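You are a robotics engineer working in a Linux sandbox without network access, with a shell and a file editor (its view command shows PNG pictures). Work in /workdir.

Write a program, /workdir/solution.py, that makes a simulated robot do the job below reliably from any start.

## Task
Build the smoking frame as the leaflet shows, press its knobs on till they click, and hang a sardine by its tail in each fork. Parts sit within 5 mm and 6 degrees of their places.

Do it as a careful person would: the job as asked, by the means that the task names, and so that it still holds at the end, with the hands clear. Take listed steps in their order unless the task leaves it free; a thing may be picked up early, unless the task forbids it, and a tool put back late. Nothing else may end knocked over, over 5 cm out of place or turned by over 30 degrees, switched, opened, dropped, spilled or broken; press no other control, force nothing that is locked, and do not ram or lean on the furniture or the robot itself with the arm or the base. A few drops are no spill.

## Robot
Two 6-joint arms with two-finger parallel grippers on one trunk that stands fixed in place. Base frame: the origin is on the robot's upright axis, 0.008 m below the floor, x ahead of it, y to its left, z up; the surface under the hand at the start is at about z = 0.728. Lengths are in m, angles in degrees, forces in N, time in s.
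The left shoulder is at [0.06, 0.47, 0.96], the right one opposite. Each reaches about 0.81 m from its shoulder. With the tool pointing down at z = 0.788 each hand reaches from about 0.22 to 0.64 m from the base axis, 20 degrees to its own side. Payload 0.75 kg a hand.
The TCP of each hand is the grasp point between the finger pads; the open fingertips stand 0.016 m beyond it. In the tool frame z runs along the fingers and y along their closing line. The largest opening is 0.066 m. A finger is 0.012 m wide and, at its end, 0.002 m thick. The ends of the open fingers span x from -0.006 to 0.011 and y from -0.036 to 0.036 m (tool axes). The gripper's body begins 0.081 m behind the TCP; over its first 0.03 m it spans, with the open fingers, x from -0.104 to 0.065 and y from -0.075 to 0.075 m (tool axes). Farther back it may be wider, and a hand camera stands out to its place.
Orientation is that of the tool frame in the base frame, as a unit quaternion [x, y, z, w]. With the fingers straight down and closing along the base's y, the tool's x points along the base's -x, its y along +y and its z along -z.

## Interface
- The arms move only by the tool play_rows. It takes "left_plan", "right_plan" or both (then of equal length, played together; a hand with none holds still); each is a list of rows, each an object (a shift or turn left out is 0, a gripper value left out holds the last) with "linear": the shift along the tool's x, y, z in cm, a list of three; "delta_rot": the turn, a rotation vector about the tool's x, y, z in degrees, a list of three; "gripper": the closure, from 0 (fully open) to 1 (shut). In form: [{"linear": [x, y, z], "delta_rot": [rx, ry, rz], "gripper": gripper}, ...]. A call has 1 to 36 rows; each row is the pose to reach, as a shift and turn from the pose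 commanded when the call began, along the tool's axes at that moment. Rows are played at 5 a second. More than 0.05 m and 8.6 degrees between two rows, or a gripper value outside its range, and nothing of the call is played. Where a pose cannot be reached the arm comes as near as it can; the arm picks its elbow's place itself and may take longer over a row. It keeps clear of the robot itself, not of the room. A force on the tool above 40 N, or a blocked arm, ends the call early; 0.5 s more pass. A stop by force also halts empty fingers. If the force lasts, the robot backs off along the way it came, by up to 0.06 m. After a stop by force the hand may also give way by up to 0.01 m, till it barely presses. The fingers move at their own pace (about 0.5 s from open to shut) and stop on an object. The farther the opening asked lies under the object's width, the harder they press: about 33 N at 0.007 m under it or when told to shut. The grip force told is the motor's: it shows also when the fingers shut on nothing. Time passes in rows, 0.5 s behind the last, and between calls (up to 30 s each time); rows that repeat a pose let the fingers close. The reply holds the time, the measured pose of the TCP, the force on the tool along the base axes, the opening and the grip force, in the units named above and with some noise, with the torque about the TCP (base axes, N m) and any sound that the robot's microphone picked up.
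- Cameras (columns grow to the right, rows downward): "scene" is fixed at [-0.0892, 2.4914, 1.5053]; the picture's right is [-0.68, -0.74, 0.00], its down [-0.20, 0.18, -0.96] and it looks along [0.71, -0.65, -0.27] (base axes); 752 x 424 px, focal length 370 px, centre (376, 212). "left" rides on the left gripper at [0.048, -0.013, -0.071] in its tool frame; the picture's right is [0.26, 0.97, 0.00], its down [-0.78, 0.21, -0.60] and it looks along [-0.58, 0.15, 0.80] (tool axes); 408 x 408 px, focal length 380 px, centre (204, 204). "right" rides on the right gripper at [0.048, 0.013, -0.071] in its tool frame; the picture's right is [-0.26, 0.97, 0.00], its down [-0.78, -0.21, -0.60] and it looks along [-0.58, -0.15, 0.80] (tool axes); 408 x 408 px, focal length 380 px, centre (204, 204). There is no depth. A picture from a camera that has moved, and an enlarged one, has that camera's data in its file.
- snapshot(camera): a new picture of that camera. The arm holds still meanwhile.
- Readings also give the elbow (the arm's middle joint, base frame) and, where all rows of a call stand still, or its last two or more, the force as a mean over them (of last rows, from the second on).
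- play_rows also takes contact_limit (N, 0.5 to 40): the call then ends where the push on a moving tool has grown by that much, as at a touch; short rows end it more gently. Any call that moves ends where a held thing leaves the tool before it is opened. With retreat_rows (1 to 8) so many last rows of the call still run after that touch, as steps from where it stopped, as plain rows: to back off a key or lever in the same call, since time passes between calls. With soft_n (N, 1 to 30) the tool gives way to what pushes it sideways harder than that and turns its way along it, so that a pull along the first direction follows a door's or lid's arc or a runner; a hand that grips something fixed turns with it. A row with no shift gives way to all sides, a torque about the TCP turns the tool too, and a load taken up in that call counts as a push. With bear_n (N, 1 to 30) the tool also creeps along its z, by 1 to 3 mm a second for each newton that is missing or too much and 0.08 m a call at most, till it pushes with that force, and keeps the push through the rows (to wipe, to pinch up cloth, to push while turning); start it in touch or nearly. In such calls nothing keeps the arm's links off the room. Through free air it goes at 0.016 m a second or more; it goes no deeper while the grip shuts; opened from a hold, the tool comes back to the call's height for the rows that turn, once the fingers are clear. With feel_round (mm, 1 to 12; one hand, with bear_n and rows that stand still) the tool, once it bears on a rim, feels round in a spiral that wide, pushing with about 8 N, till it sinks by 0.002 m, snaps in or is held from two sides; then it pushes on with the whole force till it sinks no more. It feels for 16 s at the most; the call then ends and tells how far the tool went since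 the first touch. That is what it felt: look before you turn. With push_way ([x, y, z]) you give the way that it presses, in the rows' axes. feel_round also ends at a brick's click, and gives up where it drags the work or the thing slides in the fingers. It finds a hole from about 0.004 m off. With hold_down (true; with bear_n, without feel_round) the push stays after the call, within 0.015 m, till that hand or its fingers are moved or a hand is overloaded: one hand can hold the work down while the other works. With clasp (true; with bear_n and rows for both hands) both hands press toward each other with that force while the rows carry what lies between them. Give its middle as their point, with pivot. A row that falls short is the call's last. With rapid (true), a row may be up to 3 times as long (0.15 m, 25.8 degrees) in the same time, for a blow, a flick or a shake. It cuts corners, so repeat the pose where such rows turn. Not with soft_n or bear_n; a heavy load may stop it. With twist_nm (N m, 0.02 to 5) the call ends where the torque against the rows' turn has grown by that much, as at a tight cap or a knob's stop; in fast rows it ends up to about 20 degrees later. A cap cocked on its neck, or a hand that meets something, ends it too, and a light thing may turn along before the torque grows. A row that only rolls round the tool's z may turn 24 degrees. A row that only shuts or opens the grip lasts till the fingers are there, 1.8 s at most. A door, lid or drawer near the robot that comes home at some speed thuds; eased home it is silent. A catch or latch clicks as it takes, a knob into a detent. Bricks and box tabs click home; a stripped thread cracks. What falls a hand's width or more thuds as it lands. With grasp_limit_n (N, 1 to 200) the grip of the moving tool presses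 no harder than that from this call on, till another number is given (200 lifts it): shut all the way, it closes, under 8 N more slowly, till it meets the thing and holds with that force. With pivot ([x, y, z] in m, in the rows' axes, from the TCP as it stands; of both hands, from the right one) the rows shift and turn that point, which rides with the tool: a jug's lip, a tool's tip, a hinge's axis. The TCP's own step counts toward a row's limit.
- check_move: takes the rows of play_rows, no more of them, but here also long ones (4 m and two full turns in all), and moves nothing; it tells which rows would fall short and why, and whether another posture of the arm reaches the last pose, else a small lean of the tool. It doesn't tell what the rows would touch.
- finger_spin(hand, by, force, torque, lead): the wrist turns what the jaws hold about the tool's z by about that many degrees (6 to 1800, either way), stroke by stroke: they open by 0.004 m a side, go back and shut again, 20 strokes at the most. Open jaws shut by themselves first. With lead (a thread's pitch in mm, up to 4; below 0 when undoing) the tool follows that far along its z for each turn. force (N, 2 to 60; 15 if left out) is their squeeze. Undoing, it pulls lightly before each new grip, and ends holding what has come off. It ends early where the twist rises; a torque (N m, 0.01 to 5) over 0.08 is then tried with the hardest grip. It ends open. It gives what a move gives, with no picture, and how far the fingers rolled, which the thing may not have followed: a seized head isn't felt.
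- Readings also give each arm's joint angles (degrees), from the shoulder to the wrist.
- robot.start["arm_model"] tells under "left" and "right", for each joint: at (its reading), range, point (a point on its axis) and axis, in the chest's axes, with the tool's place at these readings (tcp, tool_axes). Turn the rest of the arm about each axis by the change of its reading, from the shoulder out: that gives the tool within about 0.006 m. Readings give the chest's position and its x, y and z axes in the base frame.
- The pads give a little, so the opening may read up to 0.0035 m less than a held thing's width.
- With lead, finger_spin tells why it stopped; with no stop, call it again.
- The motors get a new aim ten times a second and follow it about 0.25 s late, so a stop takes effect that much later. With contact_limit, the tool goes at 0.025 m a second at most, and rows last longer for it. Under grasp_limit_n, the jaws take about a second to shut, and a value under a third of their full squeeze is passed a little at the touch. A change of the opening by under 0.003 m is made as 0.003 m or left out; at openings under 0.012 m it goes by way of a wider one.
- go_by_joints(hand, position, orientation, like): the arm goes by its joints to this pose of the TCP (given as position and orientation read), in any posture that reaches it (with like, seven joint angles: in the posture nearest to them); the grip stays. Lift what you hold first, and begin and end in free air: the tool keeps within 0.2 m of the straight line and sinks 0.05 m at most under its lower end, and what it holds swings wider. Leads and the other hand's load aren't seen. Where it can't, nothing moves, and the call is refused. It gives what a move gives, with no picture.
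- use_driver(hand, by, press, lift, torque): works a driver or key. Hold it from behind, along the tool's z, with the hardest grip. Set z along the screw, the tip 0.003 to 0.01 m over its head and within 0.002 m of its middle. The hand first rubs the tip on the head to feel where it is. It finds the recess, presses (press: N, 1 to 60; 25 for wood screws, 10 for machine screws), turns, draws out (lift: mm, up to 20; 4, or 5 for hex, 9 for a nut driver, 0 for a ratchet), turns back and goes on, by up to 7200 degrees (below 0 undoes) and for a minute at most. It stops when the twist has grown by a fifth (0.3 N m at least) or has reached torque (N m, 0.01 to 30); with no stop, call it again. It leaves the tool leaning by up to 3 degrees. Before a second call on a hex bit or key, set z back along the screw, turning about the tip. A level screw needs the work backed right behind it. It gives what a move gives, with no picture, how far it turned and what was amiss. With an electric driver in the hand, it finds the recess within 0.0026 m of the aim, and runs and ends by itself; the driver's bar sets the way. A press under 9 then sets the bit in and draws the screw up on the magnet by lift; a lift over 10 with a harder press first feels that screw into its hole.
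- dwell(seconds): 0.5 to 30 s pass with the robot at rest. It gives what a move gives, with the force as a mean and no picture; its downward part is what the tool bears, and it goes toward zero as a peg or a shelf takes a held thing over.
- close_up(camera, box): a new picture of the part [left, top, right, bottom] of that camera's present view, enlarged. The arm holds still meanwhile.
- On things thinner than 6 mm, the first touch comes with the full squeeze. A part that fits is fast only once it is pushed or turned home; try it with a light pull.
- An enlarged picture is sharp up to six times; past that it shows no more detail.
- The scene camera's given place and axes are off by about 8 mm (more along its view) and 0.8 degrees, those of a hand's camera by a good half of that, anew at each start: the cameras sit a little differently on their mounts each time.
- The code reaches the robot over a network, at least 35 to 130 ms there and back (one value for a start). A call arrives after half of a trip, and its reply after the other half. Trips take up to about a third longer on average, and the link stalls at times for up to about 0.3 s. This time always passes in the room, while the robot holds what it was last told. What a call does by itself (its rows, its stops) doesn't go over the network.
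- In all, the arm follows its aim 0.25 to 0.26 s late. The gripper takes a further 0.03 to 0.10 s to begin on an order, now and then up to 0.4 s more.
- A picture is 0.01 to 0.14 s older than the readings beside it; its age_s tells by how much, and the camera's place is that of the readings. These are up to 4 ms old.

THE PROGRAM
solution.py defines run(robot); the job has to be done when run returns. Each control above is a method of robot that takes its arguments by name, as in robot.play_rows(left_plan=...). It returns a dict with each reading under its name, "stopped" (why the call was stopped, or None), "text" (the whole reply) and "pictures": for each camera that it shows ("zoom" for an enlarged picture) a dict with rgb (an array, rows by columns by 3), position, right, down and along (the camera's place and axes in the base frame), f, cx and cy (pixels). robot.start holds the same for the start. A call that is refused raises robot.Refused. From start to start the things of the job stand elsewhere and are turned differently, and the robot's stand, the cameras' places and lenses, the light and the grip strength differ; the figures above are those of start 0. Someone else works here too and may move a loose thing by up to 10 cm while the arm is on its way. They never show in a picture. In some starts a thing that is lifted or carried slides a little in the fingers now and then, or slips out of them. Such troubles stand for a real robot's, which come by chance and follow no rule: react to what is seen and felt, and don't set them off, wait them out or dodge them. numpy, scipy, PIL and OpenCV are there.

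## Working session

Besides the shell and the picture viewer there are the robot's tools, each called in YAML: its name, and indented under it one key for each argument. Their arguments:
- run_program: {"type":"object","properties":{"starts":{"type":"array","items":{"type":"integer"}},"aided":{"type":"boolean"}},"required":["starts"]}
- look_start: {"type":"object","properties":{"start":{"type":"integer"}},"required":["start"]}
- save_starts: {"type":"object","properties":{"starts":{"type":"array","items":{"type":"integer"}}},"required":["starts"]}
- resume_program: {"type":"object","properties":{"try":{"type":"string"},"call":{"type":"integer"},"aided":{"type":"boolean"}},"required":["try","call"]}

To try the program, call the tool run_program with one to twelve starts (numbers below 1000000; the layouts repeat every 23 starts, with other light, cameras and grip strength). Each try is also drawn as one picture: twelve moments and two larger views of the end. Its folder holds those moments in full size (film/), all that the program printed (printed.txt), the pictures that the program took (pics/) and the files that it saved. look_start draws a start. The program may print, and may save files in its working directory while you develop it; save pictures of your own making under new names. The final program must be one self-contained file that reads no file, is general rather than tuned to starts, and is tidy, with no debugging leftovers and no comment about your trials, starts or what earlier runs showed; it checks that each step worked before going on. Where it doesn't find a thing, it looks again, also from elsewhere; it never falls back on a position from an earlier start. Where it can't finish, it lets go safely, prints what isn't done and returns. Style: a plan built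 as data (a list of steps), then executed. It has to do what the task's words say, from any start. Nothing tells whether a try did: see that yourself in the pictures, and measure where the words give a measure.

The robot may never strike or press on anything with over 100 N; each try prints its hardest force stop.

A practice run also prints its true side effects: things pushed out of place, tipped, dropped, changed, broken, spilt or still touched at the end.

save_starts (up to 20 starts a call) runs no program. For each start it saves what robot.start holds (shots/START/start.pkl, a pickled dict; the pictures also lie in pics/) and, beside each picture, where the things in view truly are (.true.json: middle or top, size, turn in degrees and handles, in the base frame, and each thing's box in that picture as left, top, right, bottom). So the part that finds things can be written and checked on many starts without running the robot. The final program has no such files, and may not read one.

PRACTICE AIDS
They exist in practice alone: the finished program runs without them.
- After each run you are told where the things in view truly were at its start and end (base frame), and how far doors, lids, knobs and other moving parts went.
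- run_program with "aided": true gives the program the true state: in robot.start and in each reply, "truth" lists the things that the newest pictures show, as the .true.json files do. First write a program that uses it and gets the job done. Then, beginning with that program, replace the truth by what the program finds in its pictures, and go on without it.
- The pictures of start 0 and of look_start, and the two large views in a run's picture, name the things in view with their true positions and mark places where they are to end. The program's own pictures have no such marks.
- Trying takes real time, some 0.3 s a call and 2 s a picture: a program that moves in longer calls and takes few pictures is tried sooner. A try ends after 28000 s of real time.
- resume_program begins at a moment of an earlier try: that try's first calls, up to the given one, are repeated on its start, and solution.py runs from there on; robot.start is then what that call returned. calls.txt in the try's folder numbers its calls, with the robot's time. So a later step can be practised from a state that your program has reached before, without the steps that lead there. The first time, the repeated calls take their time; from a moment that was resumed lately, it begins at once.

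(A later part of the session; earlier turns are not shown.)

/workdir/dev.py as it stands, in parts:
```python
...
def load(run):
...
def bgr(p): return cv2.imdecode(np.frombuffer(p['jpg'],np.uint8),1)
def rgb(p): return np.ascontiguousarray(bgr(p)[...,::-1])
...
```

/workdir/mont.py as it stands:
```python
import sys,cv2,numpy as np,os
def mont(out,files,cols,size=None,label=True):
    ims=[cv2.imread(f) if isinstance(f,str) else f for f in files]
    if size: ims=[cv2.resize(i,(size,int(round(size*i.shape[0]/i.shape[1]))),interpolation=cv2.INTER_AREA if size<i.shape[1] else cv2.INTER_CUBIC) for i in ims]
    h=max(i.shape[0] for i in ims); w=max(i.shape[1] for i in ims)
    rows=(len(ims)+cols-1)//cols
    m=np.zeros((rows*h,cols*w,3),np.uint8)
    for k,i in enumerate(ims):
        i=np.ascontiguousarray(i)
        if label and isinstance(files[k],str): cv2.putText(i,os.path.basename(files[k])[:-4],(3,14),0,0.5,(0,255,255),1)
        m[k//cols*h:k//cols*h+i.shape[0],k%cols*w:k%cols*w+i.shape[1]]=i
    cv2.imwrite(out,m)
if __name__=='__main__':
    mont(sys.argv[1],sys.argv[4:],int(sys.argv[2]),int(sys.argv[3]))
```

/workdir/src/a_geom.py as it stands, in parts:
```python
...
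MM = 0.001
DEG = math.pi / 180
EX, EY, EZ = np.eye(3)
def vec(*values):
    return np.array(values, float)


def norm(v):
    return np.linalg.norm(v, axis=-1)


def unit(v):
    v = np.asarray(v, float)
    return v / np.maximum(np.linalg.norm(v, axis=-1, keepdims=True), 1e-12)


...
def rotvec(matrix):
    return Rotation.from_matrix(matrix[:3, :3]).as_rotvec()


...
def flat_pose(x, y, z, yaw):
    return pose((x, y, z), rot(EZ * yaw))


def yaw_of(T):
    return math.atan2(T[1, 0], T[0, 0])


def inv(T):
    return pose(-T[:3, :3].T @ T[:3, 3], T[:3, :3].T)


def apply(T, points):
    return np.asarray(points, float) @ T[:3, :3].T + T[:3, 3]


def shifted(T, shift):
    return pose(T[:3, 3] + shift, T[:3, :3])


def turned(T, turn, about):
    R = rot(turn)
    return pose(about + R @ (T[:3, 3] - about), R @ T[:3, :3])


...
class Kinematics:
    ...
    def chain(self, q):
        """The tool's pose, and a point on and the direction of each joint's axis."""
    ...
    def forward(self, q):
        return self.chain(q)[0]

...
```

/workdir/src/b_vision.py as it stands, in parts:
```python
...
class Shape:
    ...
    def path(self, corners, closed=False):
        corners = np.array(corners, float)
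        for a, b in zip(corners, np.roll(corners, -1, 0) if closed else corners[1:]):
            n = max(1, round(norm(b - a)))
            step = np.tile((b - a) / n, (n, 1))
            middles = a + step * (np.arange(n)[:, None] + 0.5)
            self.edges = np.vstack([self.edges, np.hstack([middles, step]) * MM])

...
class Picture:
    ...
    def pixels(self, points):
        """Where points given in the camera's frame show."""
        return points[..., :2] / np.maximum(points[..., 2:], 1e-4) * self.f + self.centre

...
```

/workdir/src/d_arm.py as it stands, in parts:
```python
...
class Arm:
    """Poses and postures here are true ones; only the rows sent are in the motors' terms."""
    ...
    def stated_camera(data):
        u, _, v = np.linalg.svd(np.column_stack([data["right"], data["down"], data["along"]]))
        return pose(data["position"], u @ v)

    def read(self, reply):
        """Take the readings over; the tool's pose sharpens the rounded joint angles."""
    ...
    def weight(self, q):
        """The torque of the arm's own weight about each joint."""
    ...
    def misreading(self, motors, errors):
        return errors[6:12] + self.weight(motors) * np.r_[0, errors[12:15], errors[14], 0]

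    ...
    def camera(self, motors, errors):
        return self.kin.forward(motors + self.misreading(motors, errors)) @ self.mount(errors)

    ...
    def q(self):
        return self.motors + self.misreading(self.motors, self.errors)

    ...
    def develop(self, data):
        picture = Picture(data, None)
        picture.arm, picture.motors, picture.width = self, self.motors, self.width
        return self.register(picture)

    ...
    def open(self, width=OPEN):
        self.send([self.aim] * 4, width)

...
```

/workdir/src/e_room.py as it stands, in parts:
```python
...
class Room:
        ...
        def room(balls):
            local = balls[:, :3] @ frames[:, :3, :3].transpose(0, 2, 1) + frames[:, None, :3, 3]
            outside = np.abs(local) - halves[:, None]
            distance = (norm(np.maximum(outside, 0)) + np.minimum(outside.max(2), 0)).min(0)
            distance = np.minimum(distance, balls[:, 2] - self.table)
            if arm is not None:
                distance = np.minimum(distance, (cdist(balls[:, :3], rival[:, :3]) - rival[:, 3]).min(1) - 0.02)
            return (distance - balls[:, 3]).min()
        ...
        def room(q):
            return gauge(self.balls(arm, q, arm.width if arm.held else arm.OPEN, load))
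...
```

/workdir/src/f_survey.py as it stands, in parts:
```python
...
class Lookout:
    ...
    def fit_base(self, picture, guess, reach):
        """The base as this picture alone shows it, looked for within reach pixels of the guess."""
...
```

```bash
cd /workdir && cat src/f_survey.py exp/e5.py
```

```text
# ---------------------------------------------------------------------------
# Looking: calibration of both arms on the frame's base, and finding the things
# ---------------------------------------------------------------------------

def greenness(rgb):
    """1 on the table's green mat, 0 on grey, white and black things."""
    r, g, b = np.moveaxis(rgb, -1, 0)
    return np.clip(((2 * g - r - b) / (r + g + b + 20) - 0.08) / 0.1, 0, 1)


class Chart:
    """A grid on the table, onto which pictures are projected."""

    def __init__(self, low, high, cell):
        self.low, self.cell = vec(*low), cell
        self.xy = np.stack(np.meshgrid(*(np.arange(a, b, cell) for a, b in zip(low, high)), indexing="ij"), -1)

    def view(self, picture, z):
        """The picture's colours on the plane at height z, and where that plane is seen."""
        seen = apply(inv(picture.camera), np.dstack([self.xy, np.full(self.xy.shape[:2], z)]))
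        pixels = picture.pixels(seen)
        valid = picture.inside(pixels) & (seen[..., 2] > 0.03) & (picture.sample(pixels, picture.open_view()) > 0.99)
        return picture.sample(pixels), valid


class Lookout:
    REST = vec(-15, -35, 95, 0, 95, 0) * DEG

    def __init__(self, robot):
        self.robot = robot
        self.arms = [Arm(robot, "left"), Arm(robot, "right")]
        self.room = Room(self.arms)
        self.rng = np.random.default_rng(1)
        self.album = [arm.develop(robot.start["pictures"][arm.side]) for arm in self.arms]

    def travel(self, arm, goal, grip=None):
        """Take the arm to a posture through free air."""
        way = self.room.route(arm, goal)
        if way is None:
            raise Trouble(f"no free way for the {arm.side} arm")
        stopped = arm.follow(way, *((0.025, 5 * DEG) if arm.held else ()), grip=grip)
        if stopped:
            raise Stopped(stopped)

    def park(self, arm):
        if np.abs(arm.q - self.REST).max() > 10 * DEG:
            self.travel(arm, self.REST)
        arm.restate_command()

    def viewpoints(self, arm, target, distances, steepest=90, flattest=40, count=150):
        """Free postures from which the camera sees the target above the fingers."""
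        gauge, found = self.room.gauge(arm), []
        for _ in range(count * 25):
            rise = math.asin(self.rng.uniform(math.sin(flattest * DEG), math.sin(steepest * DEG)))
            back = rot(EZ * self.rng.uniform(0, 2 * math.pi)) @ vec(math.cos(rise), 0, math.sin(rise))
            R = axes_zy(-back, self.rng.normal(size=3)) @ rot(-EX * 9 * DEG)
            tool = pose(target + back * self.rng.uniform(*distances), R) @ inv(arm.mount())
            for q in arm.kin.solutions(tool, 10 * DEG):
                if q[4] > 25 * DEG and abs(q[3]) < 110 * DEG and gauge(self.room.balls(arm, q, arm.OPEN)) > 0.05:
                    found.append(q)
            if len(found) >= count:
                break
        return found

    def fit_fingers(self, arm):
        """Find how the camera sits on its mount from where the fingers show."""
        pictures = [p for p in self.album if p.arm is arm]

        def sightings(shift):
            return [Sighting(p, FINGERS[side], lambda x, p=p, side=side: arm.finger_place(side, p.width, x + shift))
                    for p in pictures for side in FINGERS]

        for p in pictures:
            p.screens = []
        rim = np.array([(x, side * y, z) for side in (1, -1) for x, y, z in FINGER_INSIDE + FINGER_OUTSIDE]) * MM
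        rim[:, 1] += np.repeat((0.5, -0.5), len(rim) // 2) * pictures[0].width
        sign = np.tile([1] * len(FINGER_INSIDE) + [-1] * len(FINGER_OUTSIDE), 2)
        light = np.log(np.max([p.smooth.max(2) for p in pictures], 0) + 10).clip(0, 4.7)
        shifts = np.array(list(itertools.product(np.arange(-14, 14.1, 1.0), repeat=3))) * MM
        pixels = pictures[0].pixels(apply(inv(arm.stated_mount), rim - shifts[:, None]))
        shift = np.r_[shifts[np.argmin(pictures[0].sample(pixels, light) @ sign)], 0, 0, 0]
        x, _ = refine(sightings(shift), np.zeros(6), arm.DOUBT[:6] * (1, 1, 1, 0.2, 0.2, 0.2), (6, 4, 2.5, 1.5, 1))
        arm.errors[:6] = x + shift
        for p in pictures:
            arm.register(p)

    def fit_base(self, picture, guess, reach):
        """The base as this picture alone shows it, looked for within reach pixels of the guess."""
        start, fits = inv(picture.camera) @ guess, []
        for roll in np.arange(-(reach // 15), reach // 15 + 1) * 2.5 * DEG:
            T = pose(rotation=rot(unit(start[:3, 3]) * roll)) @ start
            shift, _ = slide([Sighting(picture, BASE, lambda x: T)], None, reach)
            T = pose(rotation=rot(np.cross(unit(T[:3, 3]), unit(T[:3, 3] / T[2, 3] + np.r_[shift, 0] / picture.f)))) @ T
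            sighting = Sighting(picture, BASE, lambda x, T=T: T @ twist(x))
            x, _ = refine([sighting], np.zeros(6), [0.01] * 3 + [0.04] * 3)
            sighting.x, sighting.agreed = x, sighting.support(x, 0.7)
            sighting.score = sighting.agreed.sum() / (len(sighting.agreed) + 40)
            sighting.found = picture.camera @ sighting.place(x)
            fits.append(sighting)
        return max(fits, key=lambda fit: fit.score)

    def spot_base(self, picture):
        """The best fit of the base among the plate-sized patches on the mat in one picture."""
        chart = Chart((0.15, -1.0), (1.0, 1.0), 0.005)
        colours, valid = chart.view(picture, self.room.table + PLATE_TOP * MM)
        plain = ((1 - 2 * greenness(colours)) * valid).astype(np.float32)
        grid = np.stack(np.meshgrid(*[np.arange(-52, 53) * 5.0] * 2, indexing="ij"), -1)
        yaws, scores = np.arange(0, 180, 5) * DEG, []
        for yaw in yaws:
            out = (np.abs(grid @ rot(EZ * yaw)[:2, :2]) - (210, 55)).max(2)
            inner, outer = out < -3, (out > 6) & (out < 26)
            kernel = (inner / inner.sum() - outer / outer.sum()).astype(np.float32)
            scores.append(cv2.filter2D(plain, -1, kernel, borderType=cv2.BORDER_CONSTANT))
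        best, fits = np.max(scores, 0), []
        for _ in range(3):
            i, j = np.unravel_index(best.argmax(), best.shape)
            best[max(i - 12, 0):i + 13, max(j - 12, 0):j + 13] = -1
            yaw = yaws[np.argmax([score[i, j] for score in scores])]
            fits += [self.fit_base(picture, flat_pose(*chart.xy[i, j], self.room.table, yaw + flip), 15)
                     for flip in (0, math.pi)]
        return max(fits, key=lambda fit: fit.score)

    def adjust(self, fits, base):
        """Solve for both arms' errors and the base's place; returns it and the remaining doubt."""
        doubt = np.r_[Arm.DOUBT, Arm.DOUBT, 0.05, 0.05, 0.015, 0.2]
        guess = np.r_[np.zeros(30), base[:2, 3], self.room.table, yaw_of(base)]
        tips = vec(4, 33, 15) * MM * np.array([(1, 1, 1), (1, -1, 1)])

        def misses(y):
            x = guess + y * doubt
            errors = dict(zip(self.arms, (x[:15], x[15:30])))
            parts = [y] + [(apply(inv(arm.mount(errors[arm])), tips) - apply(inv(arm.seen_mount), tips)).ravel()
                           / FINGER_DOUBT for arm in self.arms]
            for fit in fits:
                p, use = fit.picture, fit.chosen
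                T = inv(p.arm.camera(p.motors, errors[p.arm])) @ flat_pose(*x[30:])
                miss = ((p.pixels(apply(T, fit.points[use])) - fit.lands) * fit.normal[use]).sum(1)
                fit.miss = np.sqrt(np.mean(miss ** 2))
                parts.append(miss / math.sqrt(len(miss) / 8 * (0.25 ** 2 + 0.25 * fit.miss)))
            return np.concatenate(parts)

        for fit in fits:
            fit.chosen = np.flatnonzero(fit.agreed > 0.4)[::4]
            fit.lands = fit.picture.pixels(apply(fit.place(fit.x), fit.points[fit.chosen]))
        start = (np.r_[self.arms[0].errors, self.arms[1].errors, base[:3, 3], yaw_of(base)] - guess) / doubt
        result = optimize.least_squares(misses, start, method="lm", max_nfev=12 * len(start), ftol=1e-4)
        x = guess + result.x * doubt
        self.arms[0].errors, self.arms[1].errors = x[:15], x[15:30]
        for picture in self.album:
            picture.arm.register(picture)
        return flat_pose(*x[30:]), np.linalg.inv(result.jac.T @ result.jac) * np.outer(doubt, doubt)

    def telling_view(self, arm, candidates, base, covariance):
        """The candidate posture whose picture of the base is least foreseeable, and by how many pixels."""
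        first = 15 * self.arms.index(arm)
        index = np.r_[first:first + 15, 30:34]
        spread = np.linalg.cholesky(covariance[np.ix_(index, index)])
        x = np.r_[arm.errors, base[:3, 3], yaw_of(base)]
        marks = np.array([(u, v, PLATE_TOP) for u in (-170, 0, 170) for v in (-50, 50)]) * MM
        lens, rated = self.album[0], []
        for k, q in enumerate(candidates):
            def pixels(y):
                e = x + spread @ y
                return lens.pixels(apply(inv(arm.camera(q, e[:15])) @ flat_pose(*e[15:]), marks)).ravel()
            J = slopes(pixels, np.zeros(19), np.ones(19))
            blur = math.sqrt(np.mean(np.sum(J ** 2, 1)))
            J *= np.repeat(lens.inside(pixels(np.zeros(19)).reshape(-1, 2)), 2)[:, None]
            gain = np.linalg.slogdet(np.eye(19) + J.T @ J / 0.3 ** 2)[1]
            rated.append((gain - 0.4 * np.abs(q - arm.q).max(), k, blur))
        _, k, blur = max(rated)
        return candidates.pop(k), blur

    def find_base(self):
        """Look over the table from above till a picture shows the base well."""
        fits = []
        for y in (0.12, 0.4, -0.1, 0.25):
            for arm in self.arms:
                side = np.sign(arm.kin.shoulder[1])
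                eye = vec(0.27, side * max(y, 0.2), self.room.table + 0.48)
                view = vec(0.56, side * y, self.room.table) - eye
                tool = pose(eye, axes_zy(view, EX) @ rot(-EX * 7 * DEG)) @ inv(arm.mount())
                self.travel(arm, arm.kin.nearest(tool, self.REST))
                arm.restate_command()
                self.album.append(arm.snapshot())
                self.fit_fingers(arm)
                fits.append(self.spot_base(self.album[-1]))
            best = max(fits, key=lambda fit: fit.score)
            if best.score > 0.55:
                break
        if best.score < 0.4:
            raise Trouble("the frame's base is not to be seen")
        return best

    def calibrate(self):
        """Look at the base from many postures, which shows the arms' errors and the table's height."""
        fits = [self.find_base()]
        for arm in self.arms:
            arm.seen_mount = arm.mount()
        base, covariance = self.adjust(fits, flat_pose(*fits[0].found[:2, 3], self.room.table, yaw_of(fits[0].found)))
        for arm in sorted(self.arms, key=lambda a: a is not fits[0].picture.arm):
            self.park(self.room.other(arm))
            far = max(0.55, norm(base[:3, 3] - arm.kin.shoulder) - 0.25)
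            candidates = self.viewpoints(arm, base[:3, 3], (0.3, far), flattest=25, count=90)
            for _ in range(min(VIEWS, len(candidates))):
                q, blur = self.telling_view(arm, candidates, base, covariance)
                try:
                    self.travel(arm, q)
                except Trouble:
                    continue
                self.album.append(arm.snapshot())
                fit = self.fit_base(self.album[-1], base, int(np.clip(3 * blur, 8, 75)))
                print(arm.side, (q / DEG).round(), round(blur, 1), round(fit.score, 2))
                if fit.score > 0.45:
                    fits.append(fit)
                    base, covariance = self.adjust(fits, base)
            self.fit_fingers(arm)
            arm.seen_mount = arm.mount()
            base, covariance = self.adjust(fits, base)
        fits = [self.fit_base(picture, base, 4) for picture in self.album[2:]]
        fits = [fit for fit in fits if fit.score > 0.45]
        base, _ = self.adjust(fits, base)
        print(np.round([fit.miss for fit in fits], 2), base[:3, 3], yaw_of(base) / DEG)
        self.room.table = base[2, 3]
        return base

def run(robot):
    np.set_printoptions(precision=4,suppress=True,linewidth=200)
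    t=time.process_time()
    L=Lookout(robot);base=L.calibrate();zt=L.room.table
    for a in L.arms: print(a.side,(a.errors[:3]*1000).round(1),((a.seen_mount-a.stated_mount)[:3,3]*1000).round(1),(a.errors[3:]/DEG).round(2))
    robot.note(errors={a.side:a.errors for a in L.arms},base=base);print('cpu',time.process_time()-t)
    for a in L.arms: L.park(a)
    for a in L.arms:
        L.travel(a,a.kin.nearest(pose([0.45,a.kin.shoulder[1]*0.7,zt+0.13],rot(EY*math.pi)),a.q))
        for w in(66,54,45,33,24,16,12,0): a.open(w*MM);a.snapshot()
        a.open()
    l,r=L.arms
    T=pose([0.36,-0.1,zt+0.2],rot(EY*math.pi))
    L.travel(r,r.kin.nearest(T,r.q));r.open(0.02)
    L.travel(l,l.kin.nearest(pose([0.36,0.25,zt+0.2],axes_zy(-EY,EZ)@rot(-EX*14*DEG))@inv(l.mount()),l.q))
    for yaw in(0,90):
        r.line(turned(T,EZ*yaw*DEG,T[:3,3]));print(r.settle(turned(T,EZ*yaw*DEG,T[:3,3])));p=l.snapshot();u,v=p.project(r.tool[:3,3])
        robot.close_up(camera='left',box=[int(u-40),int(v-25),int(u+40),int(v+55)]);robot.note(tool=r.tool,camera=p.camera,width=r.width)
```

```bash
cd /workdir && cat > exp/v13.py <<'E'
import sys; sys.path.insert(0,'/workdir')
from dev import *
log,pics=load('013')
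print(len(pics))
z=[p for p in pics if p['zoom']]
f=[p for p in pics if not p['zoom']][-18:]
mont('my/f13.png',[bgr(p) for p in [f[0],f[3],f[5],f[7],f[8],f[11],f[13],f[15]]],4)
mont('my/z13.png',[bgr(p) for p in z]+[bgr(p) for p in f[-2:]],2,600)
print([ (p['cam'],p['read'][p['cam']+'_width']) for p in f])
print([bgr(p).shape for p in z])
E
python3 exp/v13.py
```

```text
61
[('left', 0.066), ('left', 0.0541), ('left', 0.0451), ('left', 0.0329), ('left', 0.0239), ('left', 0.0161), ('left', 0.012), ('left', 0.0), ('right', 0.066), ('right', 0.0541), ('right', 0.0451), ('right', 0.0329), ('right', 0.0239), ('right', 0.0161), ('right', 0.012), ('right', 0.0), ('left', 0.0655), ('left', 0.0655)]
[(408, 408, 3), (408, 408, 3)]
```

View /workdir/my/f13.png

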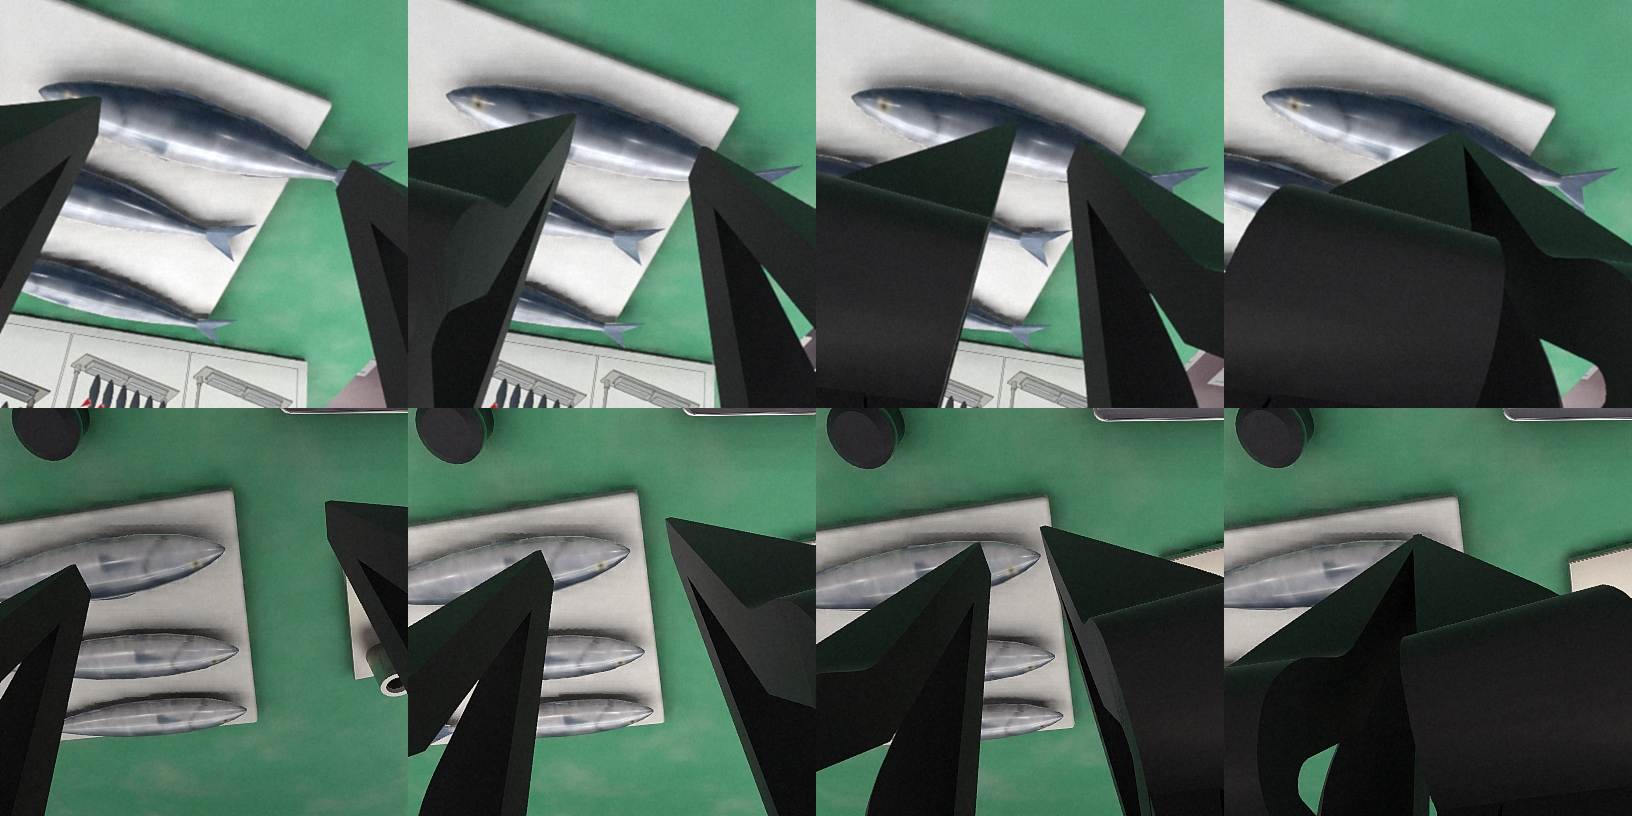

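View /workdir/my/z13.png

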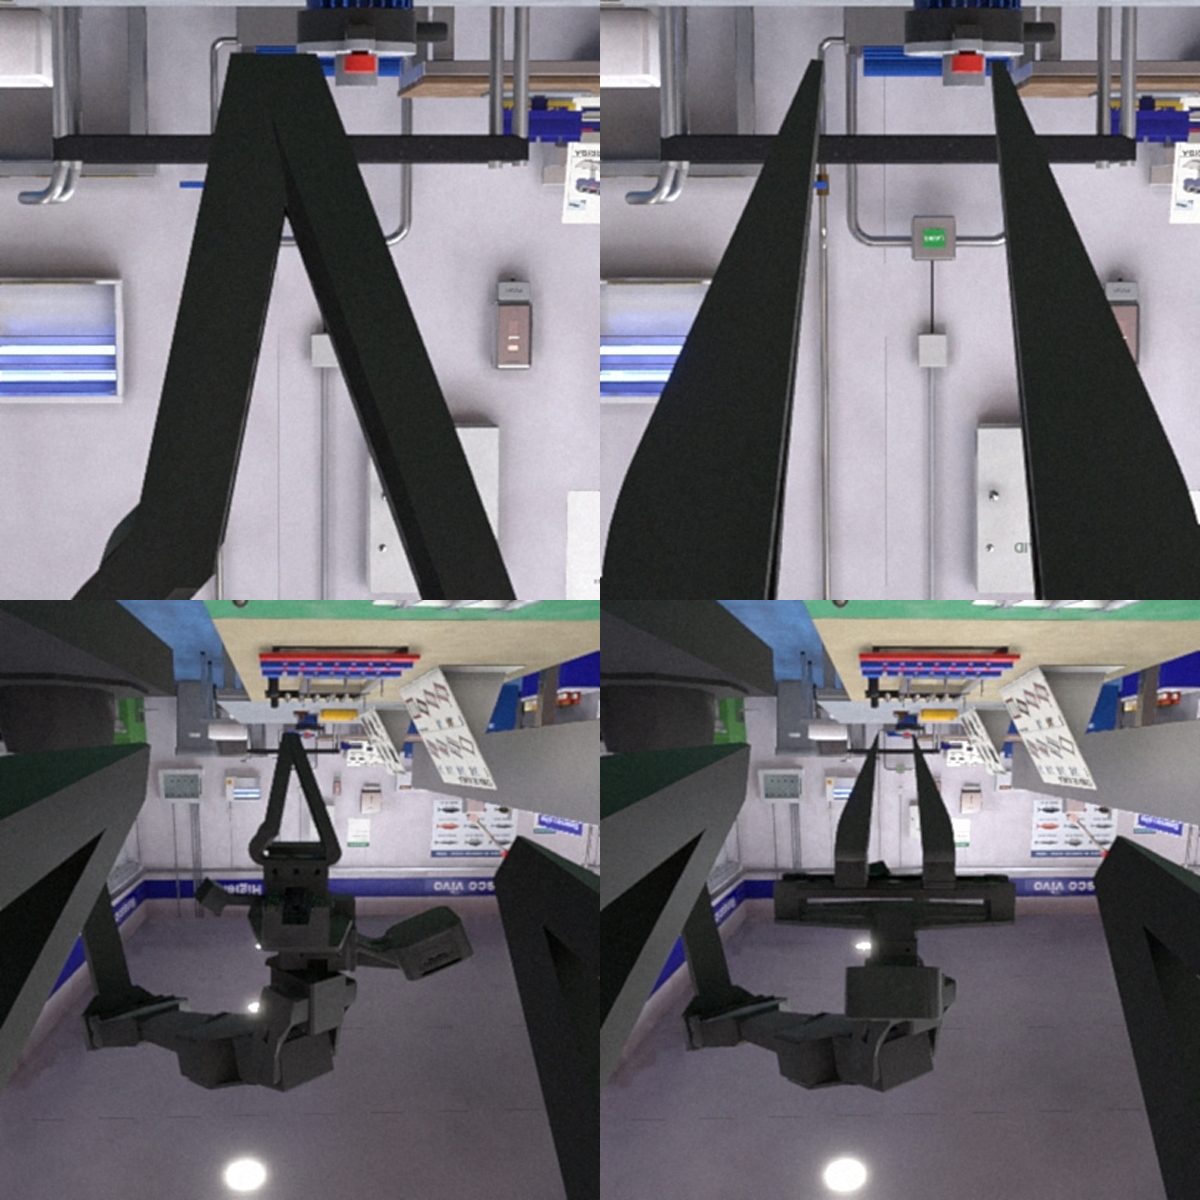

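```bash
cd /workdir && python3 - <<'E'
from dev import *
log,pics=load('013')
seen={}
for e in log:
    r=e['reply']
    if r and r.get('truth'):
        t=r['truth']
        t=t if isinstance(t,list) else [x for v in t.values() for x in v]
        for x in t: seen[x['name']]=x
for k,v in seen.items(): print({a:b for a,b in v.items() if 'box' not in a})
print(log[0]['reply']['arm_model']['left'])
print([ (p['f'],p['cx'],p['cy']) for p in pics[:5]])
print(log[5]['reply']['text'])
E
```

```text
{'name': 'frame base', 'centre': [0.57, -0.057, 0.742], 'size': [0.42, 0.11, 0.037], 'yaw': -88.0, 'tilt': 0, 'foot_top_z': [0.723, 0.76]}
{'name': 'frame post', 'centre': [0.294, -0.376, 0.741], 'size': [0.02, 0.02, 0.235], 'yaw': 175.0, 'tilt': 90, 'foot_top_z': [0.73, 0.753]}
{'name': 'drip trough', 'centre': [0.429, -0.213, 0.735], 'size': [0.16, 0.054, 0.024], 'yaw': -104.0, 'tilt': 0, 'foot_top_z': [0.723, 0.747]}
{'name': 'fork bar', 'centre': [0.324, -0.043, 0.743], 'size': [0.404, 0.069, 0.011], 'yaw': -92.0, 'tilt': 0, 'foot_top_z': [0.737, 0.749]}
{'name': 'brined sardine', 'centre': [0.62, -0.443, 0.742], 'size': [0.187, 0.036, 0.019], 'yaw': -95.0, 'tilt': 1, 'foot_top_z': [0.73, 0.754]}
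{'name': 'lock knob', 'centre': [0.415, -0.393, 0.739], 'size': [0.028, 0.028, 0.031], 'yaw': -121.0, 'tilt': 0, 'foot_top_z': [0.723, 0.754]}
{'name': 'bar rest', 'centre': [0.345, -0.043, 0.73], 'size': [0.248, 0.036, 0.014], 'yaw': -92.0, 'tilt': 0, 'foot_top_z': [0.723, 0.737]}
{'name': 'post cradle', 'centre': [0.337, 0.284, 0.732], 'size': [0.16, 0.044, 0.018], 'yaw': -87.0, 'tilt': 0, 'foot_top_z': [0.723, 0.741]}
{'name': 'brining board', 'centre': [0.544, 0.282, 0.728], 'size': [0.205, 0.195, 0.01], 'yaw': -96.0, 'tilt': 0, 'foot_top_z': [0.723, 0.733]}
{'at': [52.42, 19.95, 0.0, 79.18, 0.0, 82.23, 52.1], 'range': [[-175.0, 175.0], [-104.0, 70.0], [0.0, 0.0], [2.0, 178.0], [-175.0, 175.0], [-105.0, 126.0], [-175.0, 175.0]], 'point': [[0.06, 0.47, -0.048], [0.06, 0.47, 0.0], [0.06, 0.47, 0.0], [0.1566, 0.3445, 0.2617], [0.277, 0.188, 0.2299], [0.3372, 0.1098, 0.2141], [0.3357, 0.1118, 0.1094]], 'axis': [[0.0, 0.0, -1.0], [0.7925, 0.6099, 0.0], [0.0, 0.0, 0.0], [0.7925, 0.6099, 0.0], [-0.6022, 0.7824, 0.1587], [0.7925, 0.6099, 0.0001], [0.0144, -0.0188, 0.9997]], 'slides': [False, False, False, False, False, False, False], 'tcp': [0.3344, 0.1136, 0.0144], 'tool_axes': [[-0.9999, 0.0046, 0.0137], [0.0048, 0.9998, 0.0188], [-0.0136, 0.0188, -0.9997]]}
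[(301.5, 376.0, 212.0), (379.7, 204.0, 204.0), (379.7, 204.0, 204.0), (379.7, 204.0, 204.0), (379.7, 204.0, 204.0)]
time_s: 7.1
left_position: [0.3214, 0.1873, 1.1355]
left_orientation: [0.128, 0.988, -0.081, 0.02]
left_wrist_force: [-0.8, -0.9, -1.6]
left_ft_torque: [0.0, -0.03, 0.05]
left_width: 0.066
left_grip_force: 0.1
left_joint angles: [44.1, 1.6, 0.0, 74.0, 6.1, 96.8, 30.5]
left_elbow: [0.1089, 0.423, 1.258]
right_position: [0.32, -0.1881, 1.1328]
right_orientation: [-0.125, 0.989, 0.077, 0.019]
right_wrist_force: [0.2, -0.1, -3.3]
right_ft_torque: [-0.03, 0.05, -0.03]
right_width: 0.066
right_grip_force: 0.0
right_joint angles: [44.4, 1.4, 0.0, 74.8, 5.7, 96.7, 30.9]
right_elbow: [0.108, -0.4231, 1.258]
chest position: [-0.0001, -0.0003, 0.96]
chest axes: [[1.0, 0.0, 0.0], [0.0, 1.0, 0.0], [0.0, 0.0, 1.0]]
head pan, tilt: [1.2, 59.6]
```

```bash
cd /workdir && cat > off.py <<'E'
"""offline: loads the sources and a run"""
import glob,time
from dev import *
for f in sorted(glob.glob('/workdir/src/[a-y]_*.py')): exec(compile(open(f).read(),f,'exec'))
class Fake:
    def __init__(s,log,pics):
        s.start=dict(log[0]['reply']); s.start['pictures']={p['cam']:dict(p,rgb=rgb(p)) for p in pics if p['n']==0}
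    def note(s,**kw): pass
def notes(log,key): return [e['kw'] for e in log if e['name']=='note' and key in e['kw']]
def truths(log,upto=None):
    out=[]
    for e in log:
        if upto is not None and e['n']>upto: break
        r=e['reply']
        if r and r.get('truth'):
            t=r['truth']; t=t if isinstance(t,list) else [x for v in t.values() for x in v]
            for x in t:
                out=[o for o in out if not(o['name']==x['name'] and np.linalg.norm(np.subtract(o['centre'],x['centre']))<0.015)]+[x]
    return out
def setup(run,cls=None,cal=True):
    log,pics=load(run); L=(cls or Lookout)(Fake(log,pics))
    n=notes(log,'errors')
    if n and cal:
        for a in L.arms: a.errors=n[-1]['errors'][a.side]
        L.room.table=n[-1]['base'][2,3]
    out=[]
    for p in pics:
        if p['cam']=='scene': continue
        a=L.arms[p['cam']=='right']; a.read(p['read']); P=a.develop(dict(p,rgb=rgb(p))); P.n=p['n']; P.zoom=p['zoom']; P.truth=p['truth']; out.append(P)
    return L,log,out
E
cat > exp/t20.py <<'E'
import sys; sys.path.insert(0,'/workdir')
from off import *
L,log,P=setup('013'); base=notes(log,'base')[0]['base']
fits=[L.fit_base(p,base,4) for p in P[2:40]]; fits=[f for f in fits if f.score>0.45]
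for fit in fits:
    fit.chosen=np.flatnonzero(fit.agreed>0.4)[::3]; fit.lands=fit.picture.pixels(apply(fit.place(fit.x),fit.points[fit.chosen]))
names='f k1 sx sy sz tx ty up fore hand J1f J2f J3f'.split()
def solve(free,fix=False):
    ex=np.array([0.02,0.02,.01,.01,.01,.02,.02,.01,.01,.01,.02,.02,.02])*[1 if n in free else 1e-5 for n in names]
    doubt=np.r_[Arm.DOUBT,Arm.DOUBT,([.0004,.0004,.0002,.2] if fix else [0.05,0.05,0.015,0.2]),ex,ex]
    guess=np.r_[np.zeros(30),.570,-.057,.7233,yaw_of(base),np.zeros(2*len(ex))]
    def misses(y):
        x=guess+y*doubt; parts=[y]
        for fit in fits:
            p=fit.picture;a=p.arm;k=L.arms.index(a);e=x[15*k:15*k+15];z=x[34+13*k:47+13*k]
            keep=(a.kin.upper,a.kin.fore,a.kin.hand)
            a.kin.upper+=z[7];a.kin.fore+=z[8];a.kin.hand+=z[9]
            C=a.camera(p.motors*(1+np.r_[z[10:13],0,0,0]),e);a.kin.upper,a.kin.fore,a.kin.hand=keep
            C=shifted(turned(C,vec(z[5],z[6],0),a.kin.shoulder),z[2:5])
            X=apply(inv(C)@flat_pose(*x[30:34]),fit.points[fit.chosen]);u=X[:,:2]/X[:,2:]
            u=u*(1+z[0]+z[1]*(u**2).sum(1,keepdims=True))*p.f+p.centre
            m=((u-fit.lands)*fit.normal[fit.chosen]).sum(1);fit.miss=np.sqrt(np.mean(m**2))
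            parts.append(m/math.sqrt(len(m)/8*(0.25**2+0.25*fit.miss)))
        return np.concatenate(parts)
    y0=np.zeros(len(doubt));y0[:30]=np.r_[L.arms[0].errors,L.arms[1].errors]/doubt[:30]
    r=optimize.least_squares(misses,y0,method='lm',ftol=1e-5);x=guess+r.x*doubt;sd=np.sqrt(np.diag(np.linalg.inv(r.jac.T@r.jac)))*doubt
    print(free,fix,'cost',round(r.cost,1),'rms',np.mean([f.miss for f in fits]).round(3),(x[30:33]*1000).round(1),(sd[30:33]*1000).round(1))
    for k in(0,1): print('   ',(x[15*k:15*k+3]*1000).round(1),(x[15*k+3:15*k+15]/DEG).round(2),{n:round(v,4) for n,v in zip(names,x[34+13*k:47+13*k]) if n in free})
solve([]);solve([],True);solve(['f']);solve(['f','k1']);solve(['sx','sy','sz'],True);solve(['tx','ty']);solve(['up','fore','hand']);solve(['J1f','J2f','J3f'])
E
time python3 exp/t20.py
```

```text
[] False cost 149.0 rms 0.378 [576.4 -53.3 722.3] [0.5 0.6 0.6]
    [-1.5 -6.  -0.7] [ 0.42  0.43  0.08  0.21  0.34 -0.26 -1.51 -0.47 -1.87 -0.01 -0.02  0.12] {}
    [ 1.4  2.  -4.2] [ 0.61  0.36 -0.   -2.29  0.07  0.32  6.65 -1.38  0.65 -0.01 -0.06 -0.52] {}
[] True cost 184.3 rms 0.421 [571.6 -56.8 723.3] [0.3 0.3 0.2]
    [-1.5 -6.  -1.3] [ 0.45  0.44  0.08  0.66  0.09 -0.14 -1.51 -0.47 -1.8   0.01 -0.01  0.1 ] {}
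    [ 2.4  2.3 -8.2] [ 0.48  0.39  0.   -2.29 -0.72  0.86  6.66 -1.43  1.01  0.06 -0.03 -0.34] {}
['f'] False cost 147.0 rms 0.376 [576.5 -53.2 722.1] [0.5 0.6 0.6]
    [-2.3 -5.8  0.9] [ 0.42  0.39  0.08  0.2   0.38 -0.28 -1.51 -0.47 -1.87 -0.01 -0.01  0.13] {'f': np.float64(-0.005)}
    [ 0.6  1.8 -2.6] [ 0.62  0.32 -0.   -2.29  0.11  0.31  6.65 -1.38  0.64 -0.01 -0.06 -0.51] {'f': np.float64(-0.0045)}
['f', 'k1'] False cost 146.9 rms 0.375 [576.4 -53.2 722. ] [0.5 0.6 0.6]
    [-2.2 -5.8  0.7] [ 0.42  0.39  0.08  0.2   0.37 -0.27 -1.51 -0.47 -1.86 -0.01 -0.01  0.13] {'f': np.float64(-0.0048), 'k1': np.float64(0.0022)}
    [ 0.6  1.8 -2.6] [ 0.62  0.32 -0.   -2.29  0.11  0.31  6.65 -1.38  0.64 -0.01 -0.06 -0.51] {'f': np.float64(-0.0046), 'k1': np.float64(0.0003)}
['sx', 'sy', 'sz'] True cost 134.8 rms 0.349 [570.  -57.  723.3] [0.4 0.4 0.2]
    [-1.8 -6.  -0.5] [ 0.41  0.44  0.08  0.4   0.06 -0.19 -1.51 -0.46 -1.88 -0.   -0.01  0.03] {'sx': np.float64(-0.0048), 'sy': np.float64(-0.0017), 'sz': np.float64(-0.0011)}
    [ 1.2  1.9 -2.2] [ 0.5   0.29  0.   -2.15  0.68  0.12  6.64 -1.41  0.87 -0.05 -0.08 -0.4 ] {'sx': np.float64(-0.0069), 'sy': np.float64(-0.006), 'sz': np.float64(0.0048)}
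['tx', 'ty'] False cost 130.9 rms 0.344 [577.3 -51.2 722.8] [0.5 0.6 0.8]
    [-1.4 -6.1 -1.1] [ 0.36  0.42  0.09  0.   -0.14 -0.17 -1.52 -0.44 -1.99  0.    0.   -0.04] {'tx': np.float64(0.0016), 'ty': np.float64(0.0051)}
    [ 0.9  2.  -2.7] [ 0.57  0.38 -0.   -2.15  0.63  0.2   6.63 -1.45  0.72 -0.03 -0.06 -0.22] {'tx': np.float64(0.0033), 'ty': np.float64(-0.009)}
['up', 'fore', 'hand'] False cost 135.5 rms 0.35 [572.6 -59.1 723. ] [1.  1.4 0.6]
    [-2.  -5.9  0. ] [ 0.42  0.44  0.08  0.73  0.11 -0.2  -1.5  -0.46 -1.88 -0.   -0.01  0.07] {'up': np.float64(0.0004), 'fore': np.float64(0.0008), 'hand': np.float64(0.0004)}
    [ 2.8  2.2 -0.3] [ 0.51  0.32  0.   -2.5   0.5   0.18  6.65 -1.41  0.86 -0.04 -0.08 -0.5 ] {'up': np.float64(-0.0036), 'fore': np.float64(-0.004), 'hand': np.float64(-0.0083)}
['J1f', 'J2f', 'J3f'] False cost 142.2 rms 0.367 [577.6 -52.2 721.7] [0.7 0.8 0.6]
    [-1.4 -6.  -1.3] [ 0.42  0.44  0.08  0.15  0.52 -0.45 -1.51 -0.48 -1.9  -0.    0.    0.13] {'J1f': np.float64(-0.0014), 'J2f': np.float64(-0.0014), 'J3f': np.float64(-0.0001)}
    [ 0.8  2.  -2.9] [ 0.65  0.39 -0.   -2.29  0.21 -0.28  6.65 -1.38  0.61 -0.04  0.   -0.54] {'J1f': np.float64(0.0002), 'J2f': np.float64(0.0044), 'J3f': np.float64(0.0027)}
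real	0m50.847s
user	0m50.267s
sys	0m0.709s
```

```bash
cd /workdir && ls runs && cat > exp/t21.py <<'E'
import sys; sys.path.insert(0,'/workdir')
from off import *
L,log,P=setup('013'); base=notes(log,'base')[0]['base']
fits=[L.fit_base(p,base,4) for p in P[2:40]]; fits=[f for f in fits if f.score>0.45]
for a in L.arms:
    rows=[];rhs=[];ids=[]
    for k,fit in enumerate(fits):
        p=fit.picture
        if p.arm is not a: continue
        use=np.flatnonzero(fit.agreed>0.4);lands=p.pixels(apply(fit.place(fit.x),fit.points[use]));X=apply(base,fit.points[use])
        def m(C): return ((p.pixels(apply(inv(C),X))-lands)*fit.normal[use]).sum(1)/math.sqrt(len(use))
        m0=m(p.camera);q=p.motors+a.misreading(p.motors,a.errors);T,pts,ax=a.kin.chain(q)
        tr=lambda d:(m(shifted(p.camera,d*1e-5))-m0)/1e-5
        ro=lambda w,c:(m(turned(p.camera,w*1e-5,c))-m0)/1e-5
        cols={}
        for i,n in enumerate('xyz'):
            cols['m'+n]=tr(T[:3,i])*5*MM;cols['r'+n]=ro(T[:3,i],p.camera[:3,3])*DEG;cols['b'+n]=tr(np.eye(3)[i])*.02
        J=[ro(ax[j],pts[j]) for j in range(6)]
        for j in range(6): cols[f'o{j+1}']=J[j]*3*DEG
        w=a.weight(q)
        for j in range(6):
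            cols[f'gain{j+1}']=J[j]*q[j]*DEG;cols[f'give{j+1}']=J[j]*w[j]*DEG;cols[f'lash{j+1}']=J[j]*np.tanh(w[j]/0.03)*DEG
            for h in(1,2): cols[f'sin{h}_{j+1}']=J[j]*math.sin(h*q[j])*DEG;cols[f'cos{h}_{j+1}']=J[j]*math.cos(h*q[j])*DEG
        cols['tx']=ro(EX,pts[0])*DEG;cols['ty']=ro(EY,pts[0])*DEG
        for j in range(5):
            n=np.cross(ax[j],ax[j+1]) if j!=1 else unit(pts[2]-pts[1])
            cols[f'tw{j+1}']=ro(n,pts[j+1])*DEG;cols[f'a{j+1}']=tr(n)*.01;cols[f'd{j+2}']=tr(ax[j+1])*.01
        cols['tw2b']=ro(np.cross(ax[1],unit(pts[2]-pts[1])),pts[2])*DEG
        rows.append(np.column_stack(list(cols.values())));rhs.append(-m0);ids+= [k]*len(m0)
    names=list(cols);A=np.vstack(rows)/0.06;b=np.concatenate(rhs)/0.06;n=len(rows)
    def fit_(sel):
        x=np.linalg.solve(A[:,sel].T@A[:,sel]+np.eye(len(sel)),A[:,sel].T@b);r=A[:,sel]@x-b
        return r@r+x@x,x,np.sqrt(r@r/n)*0.06,r
    sel=list(range(15));print(a.side,fit_(sel)[2])
    for it in range(5):
        c=sorted((fit_(sel+[j])[0],j) for j in range(len(names)) if j not in sel)
        print('  ',[(names[j],round(v)) for v,j in c[:5]],end=' ');sel.append(c[0][1]);f=fit_(sel);print(f[2].round(3),f[1][15:])
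    print([round(float(np.sqrt((f[3][np.array(ids)==k]**2).sum())*0.06),2) for k in sorted(set(ids))])
E
time python3 exp/t21.py
```

```text
002_start1
004_start8
005_start1
005_start8
006_start1
006_start8
007_start8
008_start1
009_start1
009_start34
013_start8
left 0.2578122003062574
   [('lash5', 311), ('give6', 322), ('give5', 322), ('lash6', 322), ('tw5', 323)] 0.249 [-0.019]
   [('lash4', 292), ('tw5', 297), ('give4', 298), ('sin2_4', 301), ('cos1_4', 302)] 0.242 [-0.034 -0.029]
   [('tw5', 276), ('give6', 279), ('lash6', 280), ('cos1_4', 284), ('d5', 286)] 0.235 [-0.037 -0.031  0.05 ]
   [('give6', 263), ('give4', 264), ('lash6', 266), ('tw4', 267), ('tw3', 267)] 0.229 [-0.037 -0.035  0.048 -0.917]
   [('cos1_4', 250), ('give4', 252), ('cos2_4', 253), ('tw3', 255), ('give5', 257)] 0.223 [-0.039 -0.035  0.048 -1.111 -0.032]
[0.13, 0.08, 0.27, 0.18, 0.39, 0.17, 0.24, 0.12, 0.21, 0.15, 0.23, 0.21, 0.31, 0.19, 0.36, 0.2, 0.06, 0.21]
right 0.5313797002541009
   [('gain3', 1092), ('cos1_3', 1094), ('d2', 1235), ('d3', 1235), ('cos2_3', 1274)] 0.455 [0.282]
   [('tw2b', 998), ('tw4', 1004), ('tw5', 1010), ('sin2_2', 1012), ('d2', 1012)] 0.435 [0.26  0.055]
   [('cos2_6', 875), ('sin1_6', 910), ('tw3', 932), ('cos1_2', 941), ('lash5', 942)] 0.407 [0.262 0.069 0.138]
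   [('lash5', 816), ('cos2_2', 821), ('cos1_2', 825), ('give5', 829), ('tw3', 830)] 0.393 [0.301 0.067 0.14  0.028]
   [('cos1_2', 744), ('cos2_2', 747), ('tw3', 766), ('cos2_3', 774), ('sin1_3', 781)] 0.375 [ 0.275  0.079  0.136  0.033 -0.263]
[0.23, 0.22, 0.35, 0.51, 0.4, 0.23, 0.77, 0.36, 0.26, 0.15, 0.33, 0.76, 0.25, 0.29, 0.31, 0.21, 0.16, 0.27, 0.31]
real	0m4.576s
user	0m4.853s
sys	0m0.460s
```

```bash
cd /workdir && cat > exp/t22.py <<'E'
import sys; sys.path.insert(0,'/workdir')
from off import *
L,log,P=setup('013'); _,pics=load('013'); pics=[p for p in pics if p['cam']!='scene']
print({k:pics[5][k] for k in('position','right','down','along')},[k for k in pics[5]])
for p,d in zip(P[:42],pics):
    C=p.arm.kin.forward(p.motors)@p.arm.stated_mount;S=Arm.stated_camera(d);D=inv(C)@S
    print(p.arm.side,((S-C)[:3,3]*1000).round(2),(rotvec(D)/DEG).round(3),d.get('age_s'))
E
python3 exp/t22.py
```

```text
{'position': array([ 0.322, -0.482,  0.95 ]), 'right': array([-0.835,  0.065, -0.546]), 'down': array([-0.452,  0.484,  0.75 ]), 'along': array([ 0.313,  0.873, -0.375])} ['position', 'right', 'down', 'along', 'f', 'cx', 'cy', 'age_s', 'jpg', 'cam', 'n', 'read', 'tag', 'truth', 'zoom']
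right [-0.15 -0.11 -0.02] [ 0.022 -0.016 -0.018] 0.025
left [-0.22 -0.2   0.12] [ 0.011 -0.03   0.005] 0.042
left [-0.23 -0.06 -0.11] [-0.013 -0.015  0.078] 0.056
right [-0.1  -0.07  0.2 ] [ 0.049  0.008 -0.027] 0.024
right [-0.05  0.16  0.19] [ 0.029 -0.108  0.008] 0.049
right [ 0.22 -0.17  0.11] [0.024 0.02  0.01 ] 0.055
right [0.2  0.36 0.33] [ 0.006 -0.071  0.047] 0.036
right [ 0.03 -0.29  0.04] [ 0.096 -0.01  -0.025] 0.054
right [-0.1   0.2  -0.16] [ 0.081 -0.061 -0.033] 0.023
right [-0.07  0.16  0.07] [ 0.013  0.046 -0.012] 0.035
right [ 0.   -0.17  0.32] [ 0.013 -0.021  0.045] 0.038
right [ 0.14 -0.04 -0.04] [ 0.039  0.049 -0.023] 0.039
right [ 0.13 -0.11 -0.09] [ 0.06 -0.04  0.03] 0.034
right [-0.12 -0.14  0.05] [ 0.055 -0.083  0.007] 0.039
right [0.29 0.34 0.49] [ 0.033 -0.068  0.005] 0.048
right [-0.22  0.39  0.12] [ 0.057 -0.087 -0.003] 0.034
right [-0.06  0.41  0.06] [ 0.001 -0.056 -0.025] 0.024
right [0.   0.02 0.28] [ 0.005 -0.07   0.013] 0.054
right [ 0.07 -0.11 -0.27] [ 0.072 -0.037  0.026] 0.032
right [-0.   -0.16  0.08] [ 0.033  0.006 -0.019] 0.055
right [0.04 0.03 0.07] [ 0.036 -0.067  0.041] 0.036
right [-0.26  0.08  0.51] [ 0.028 -0.046  0.045] 0.029
left [-0.28  0.15  0.06] [-0.031 -0.034  0.062] 0.048
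left [-0.44 -0.15  0.19] [ 0.013 -0.036  0.046] 0.053
left [-0.2   0.4  -0.04] [ 0.058 -0.075  0.039] 0.041
left [0.4  0.58 0.62] [ 0.024 -0.041 -0.005] 0.055
left [-0.14 -0.24  0.38] [-0.019 -0.092  0.049] 0.055
left [-0.25 -0.18 -0.05] [-0.07  -0.008  0.045] 0.052
left [0.42 0.35 0.16] [ 0.081 -0.053  0.036] 0.038
left [-0.28  0.23 -0.32] [-0.044  0.019  0.071] 0.036
left [ 0.01  0.32 -0.  ] [0.032 0.032 0.01 ] 0.055
left [ 0.11 -0.06  0.58] [-0.023 -0.058 -0.023] 0.042
left [0.17 0.15 0.49] [-0.057 -0.14   0.039] 0.035
left [0.29 0.21 0.32] [ 0.062 -0.033  0.048] 0.033
left [ 0.31  0.45 -0.07] [ 0.043 -0.007  0.015] 0.043
left [-0.29 -0.09 -0.02] [-0.011 -0.025  0.078] 0.036
left [-0.37 -0.02 -0.14] [-0.073 -0.004  0.034] 0.041
left [-0.27 -0.13  0.02] [-0.059  0.029 -0.003] 0.047
left [-0.15 -0.37 -0.16] [-0.031 -0.044 -0.016] 0.043
left [-0.27  0.36 -0.31] [ 0.006 -0.012  0.075] 0.03
left [-0.27 -0.1   0.07] [-0.027 -0.054  0.008] 0.055
left [-0.09 -0.2  -0.07] [-0.01  -0.026  0.023] 0.026
```

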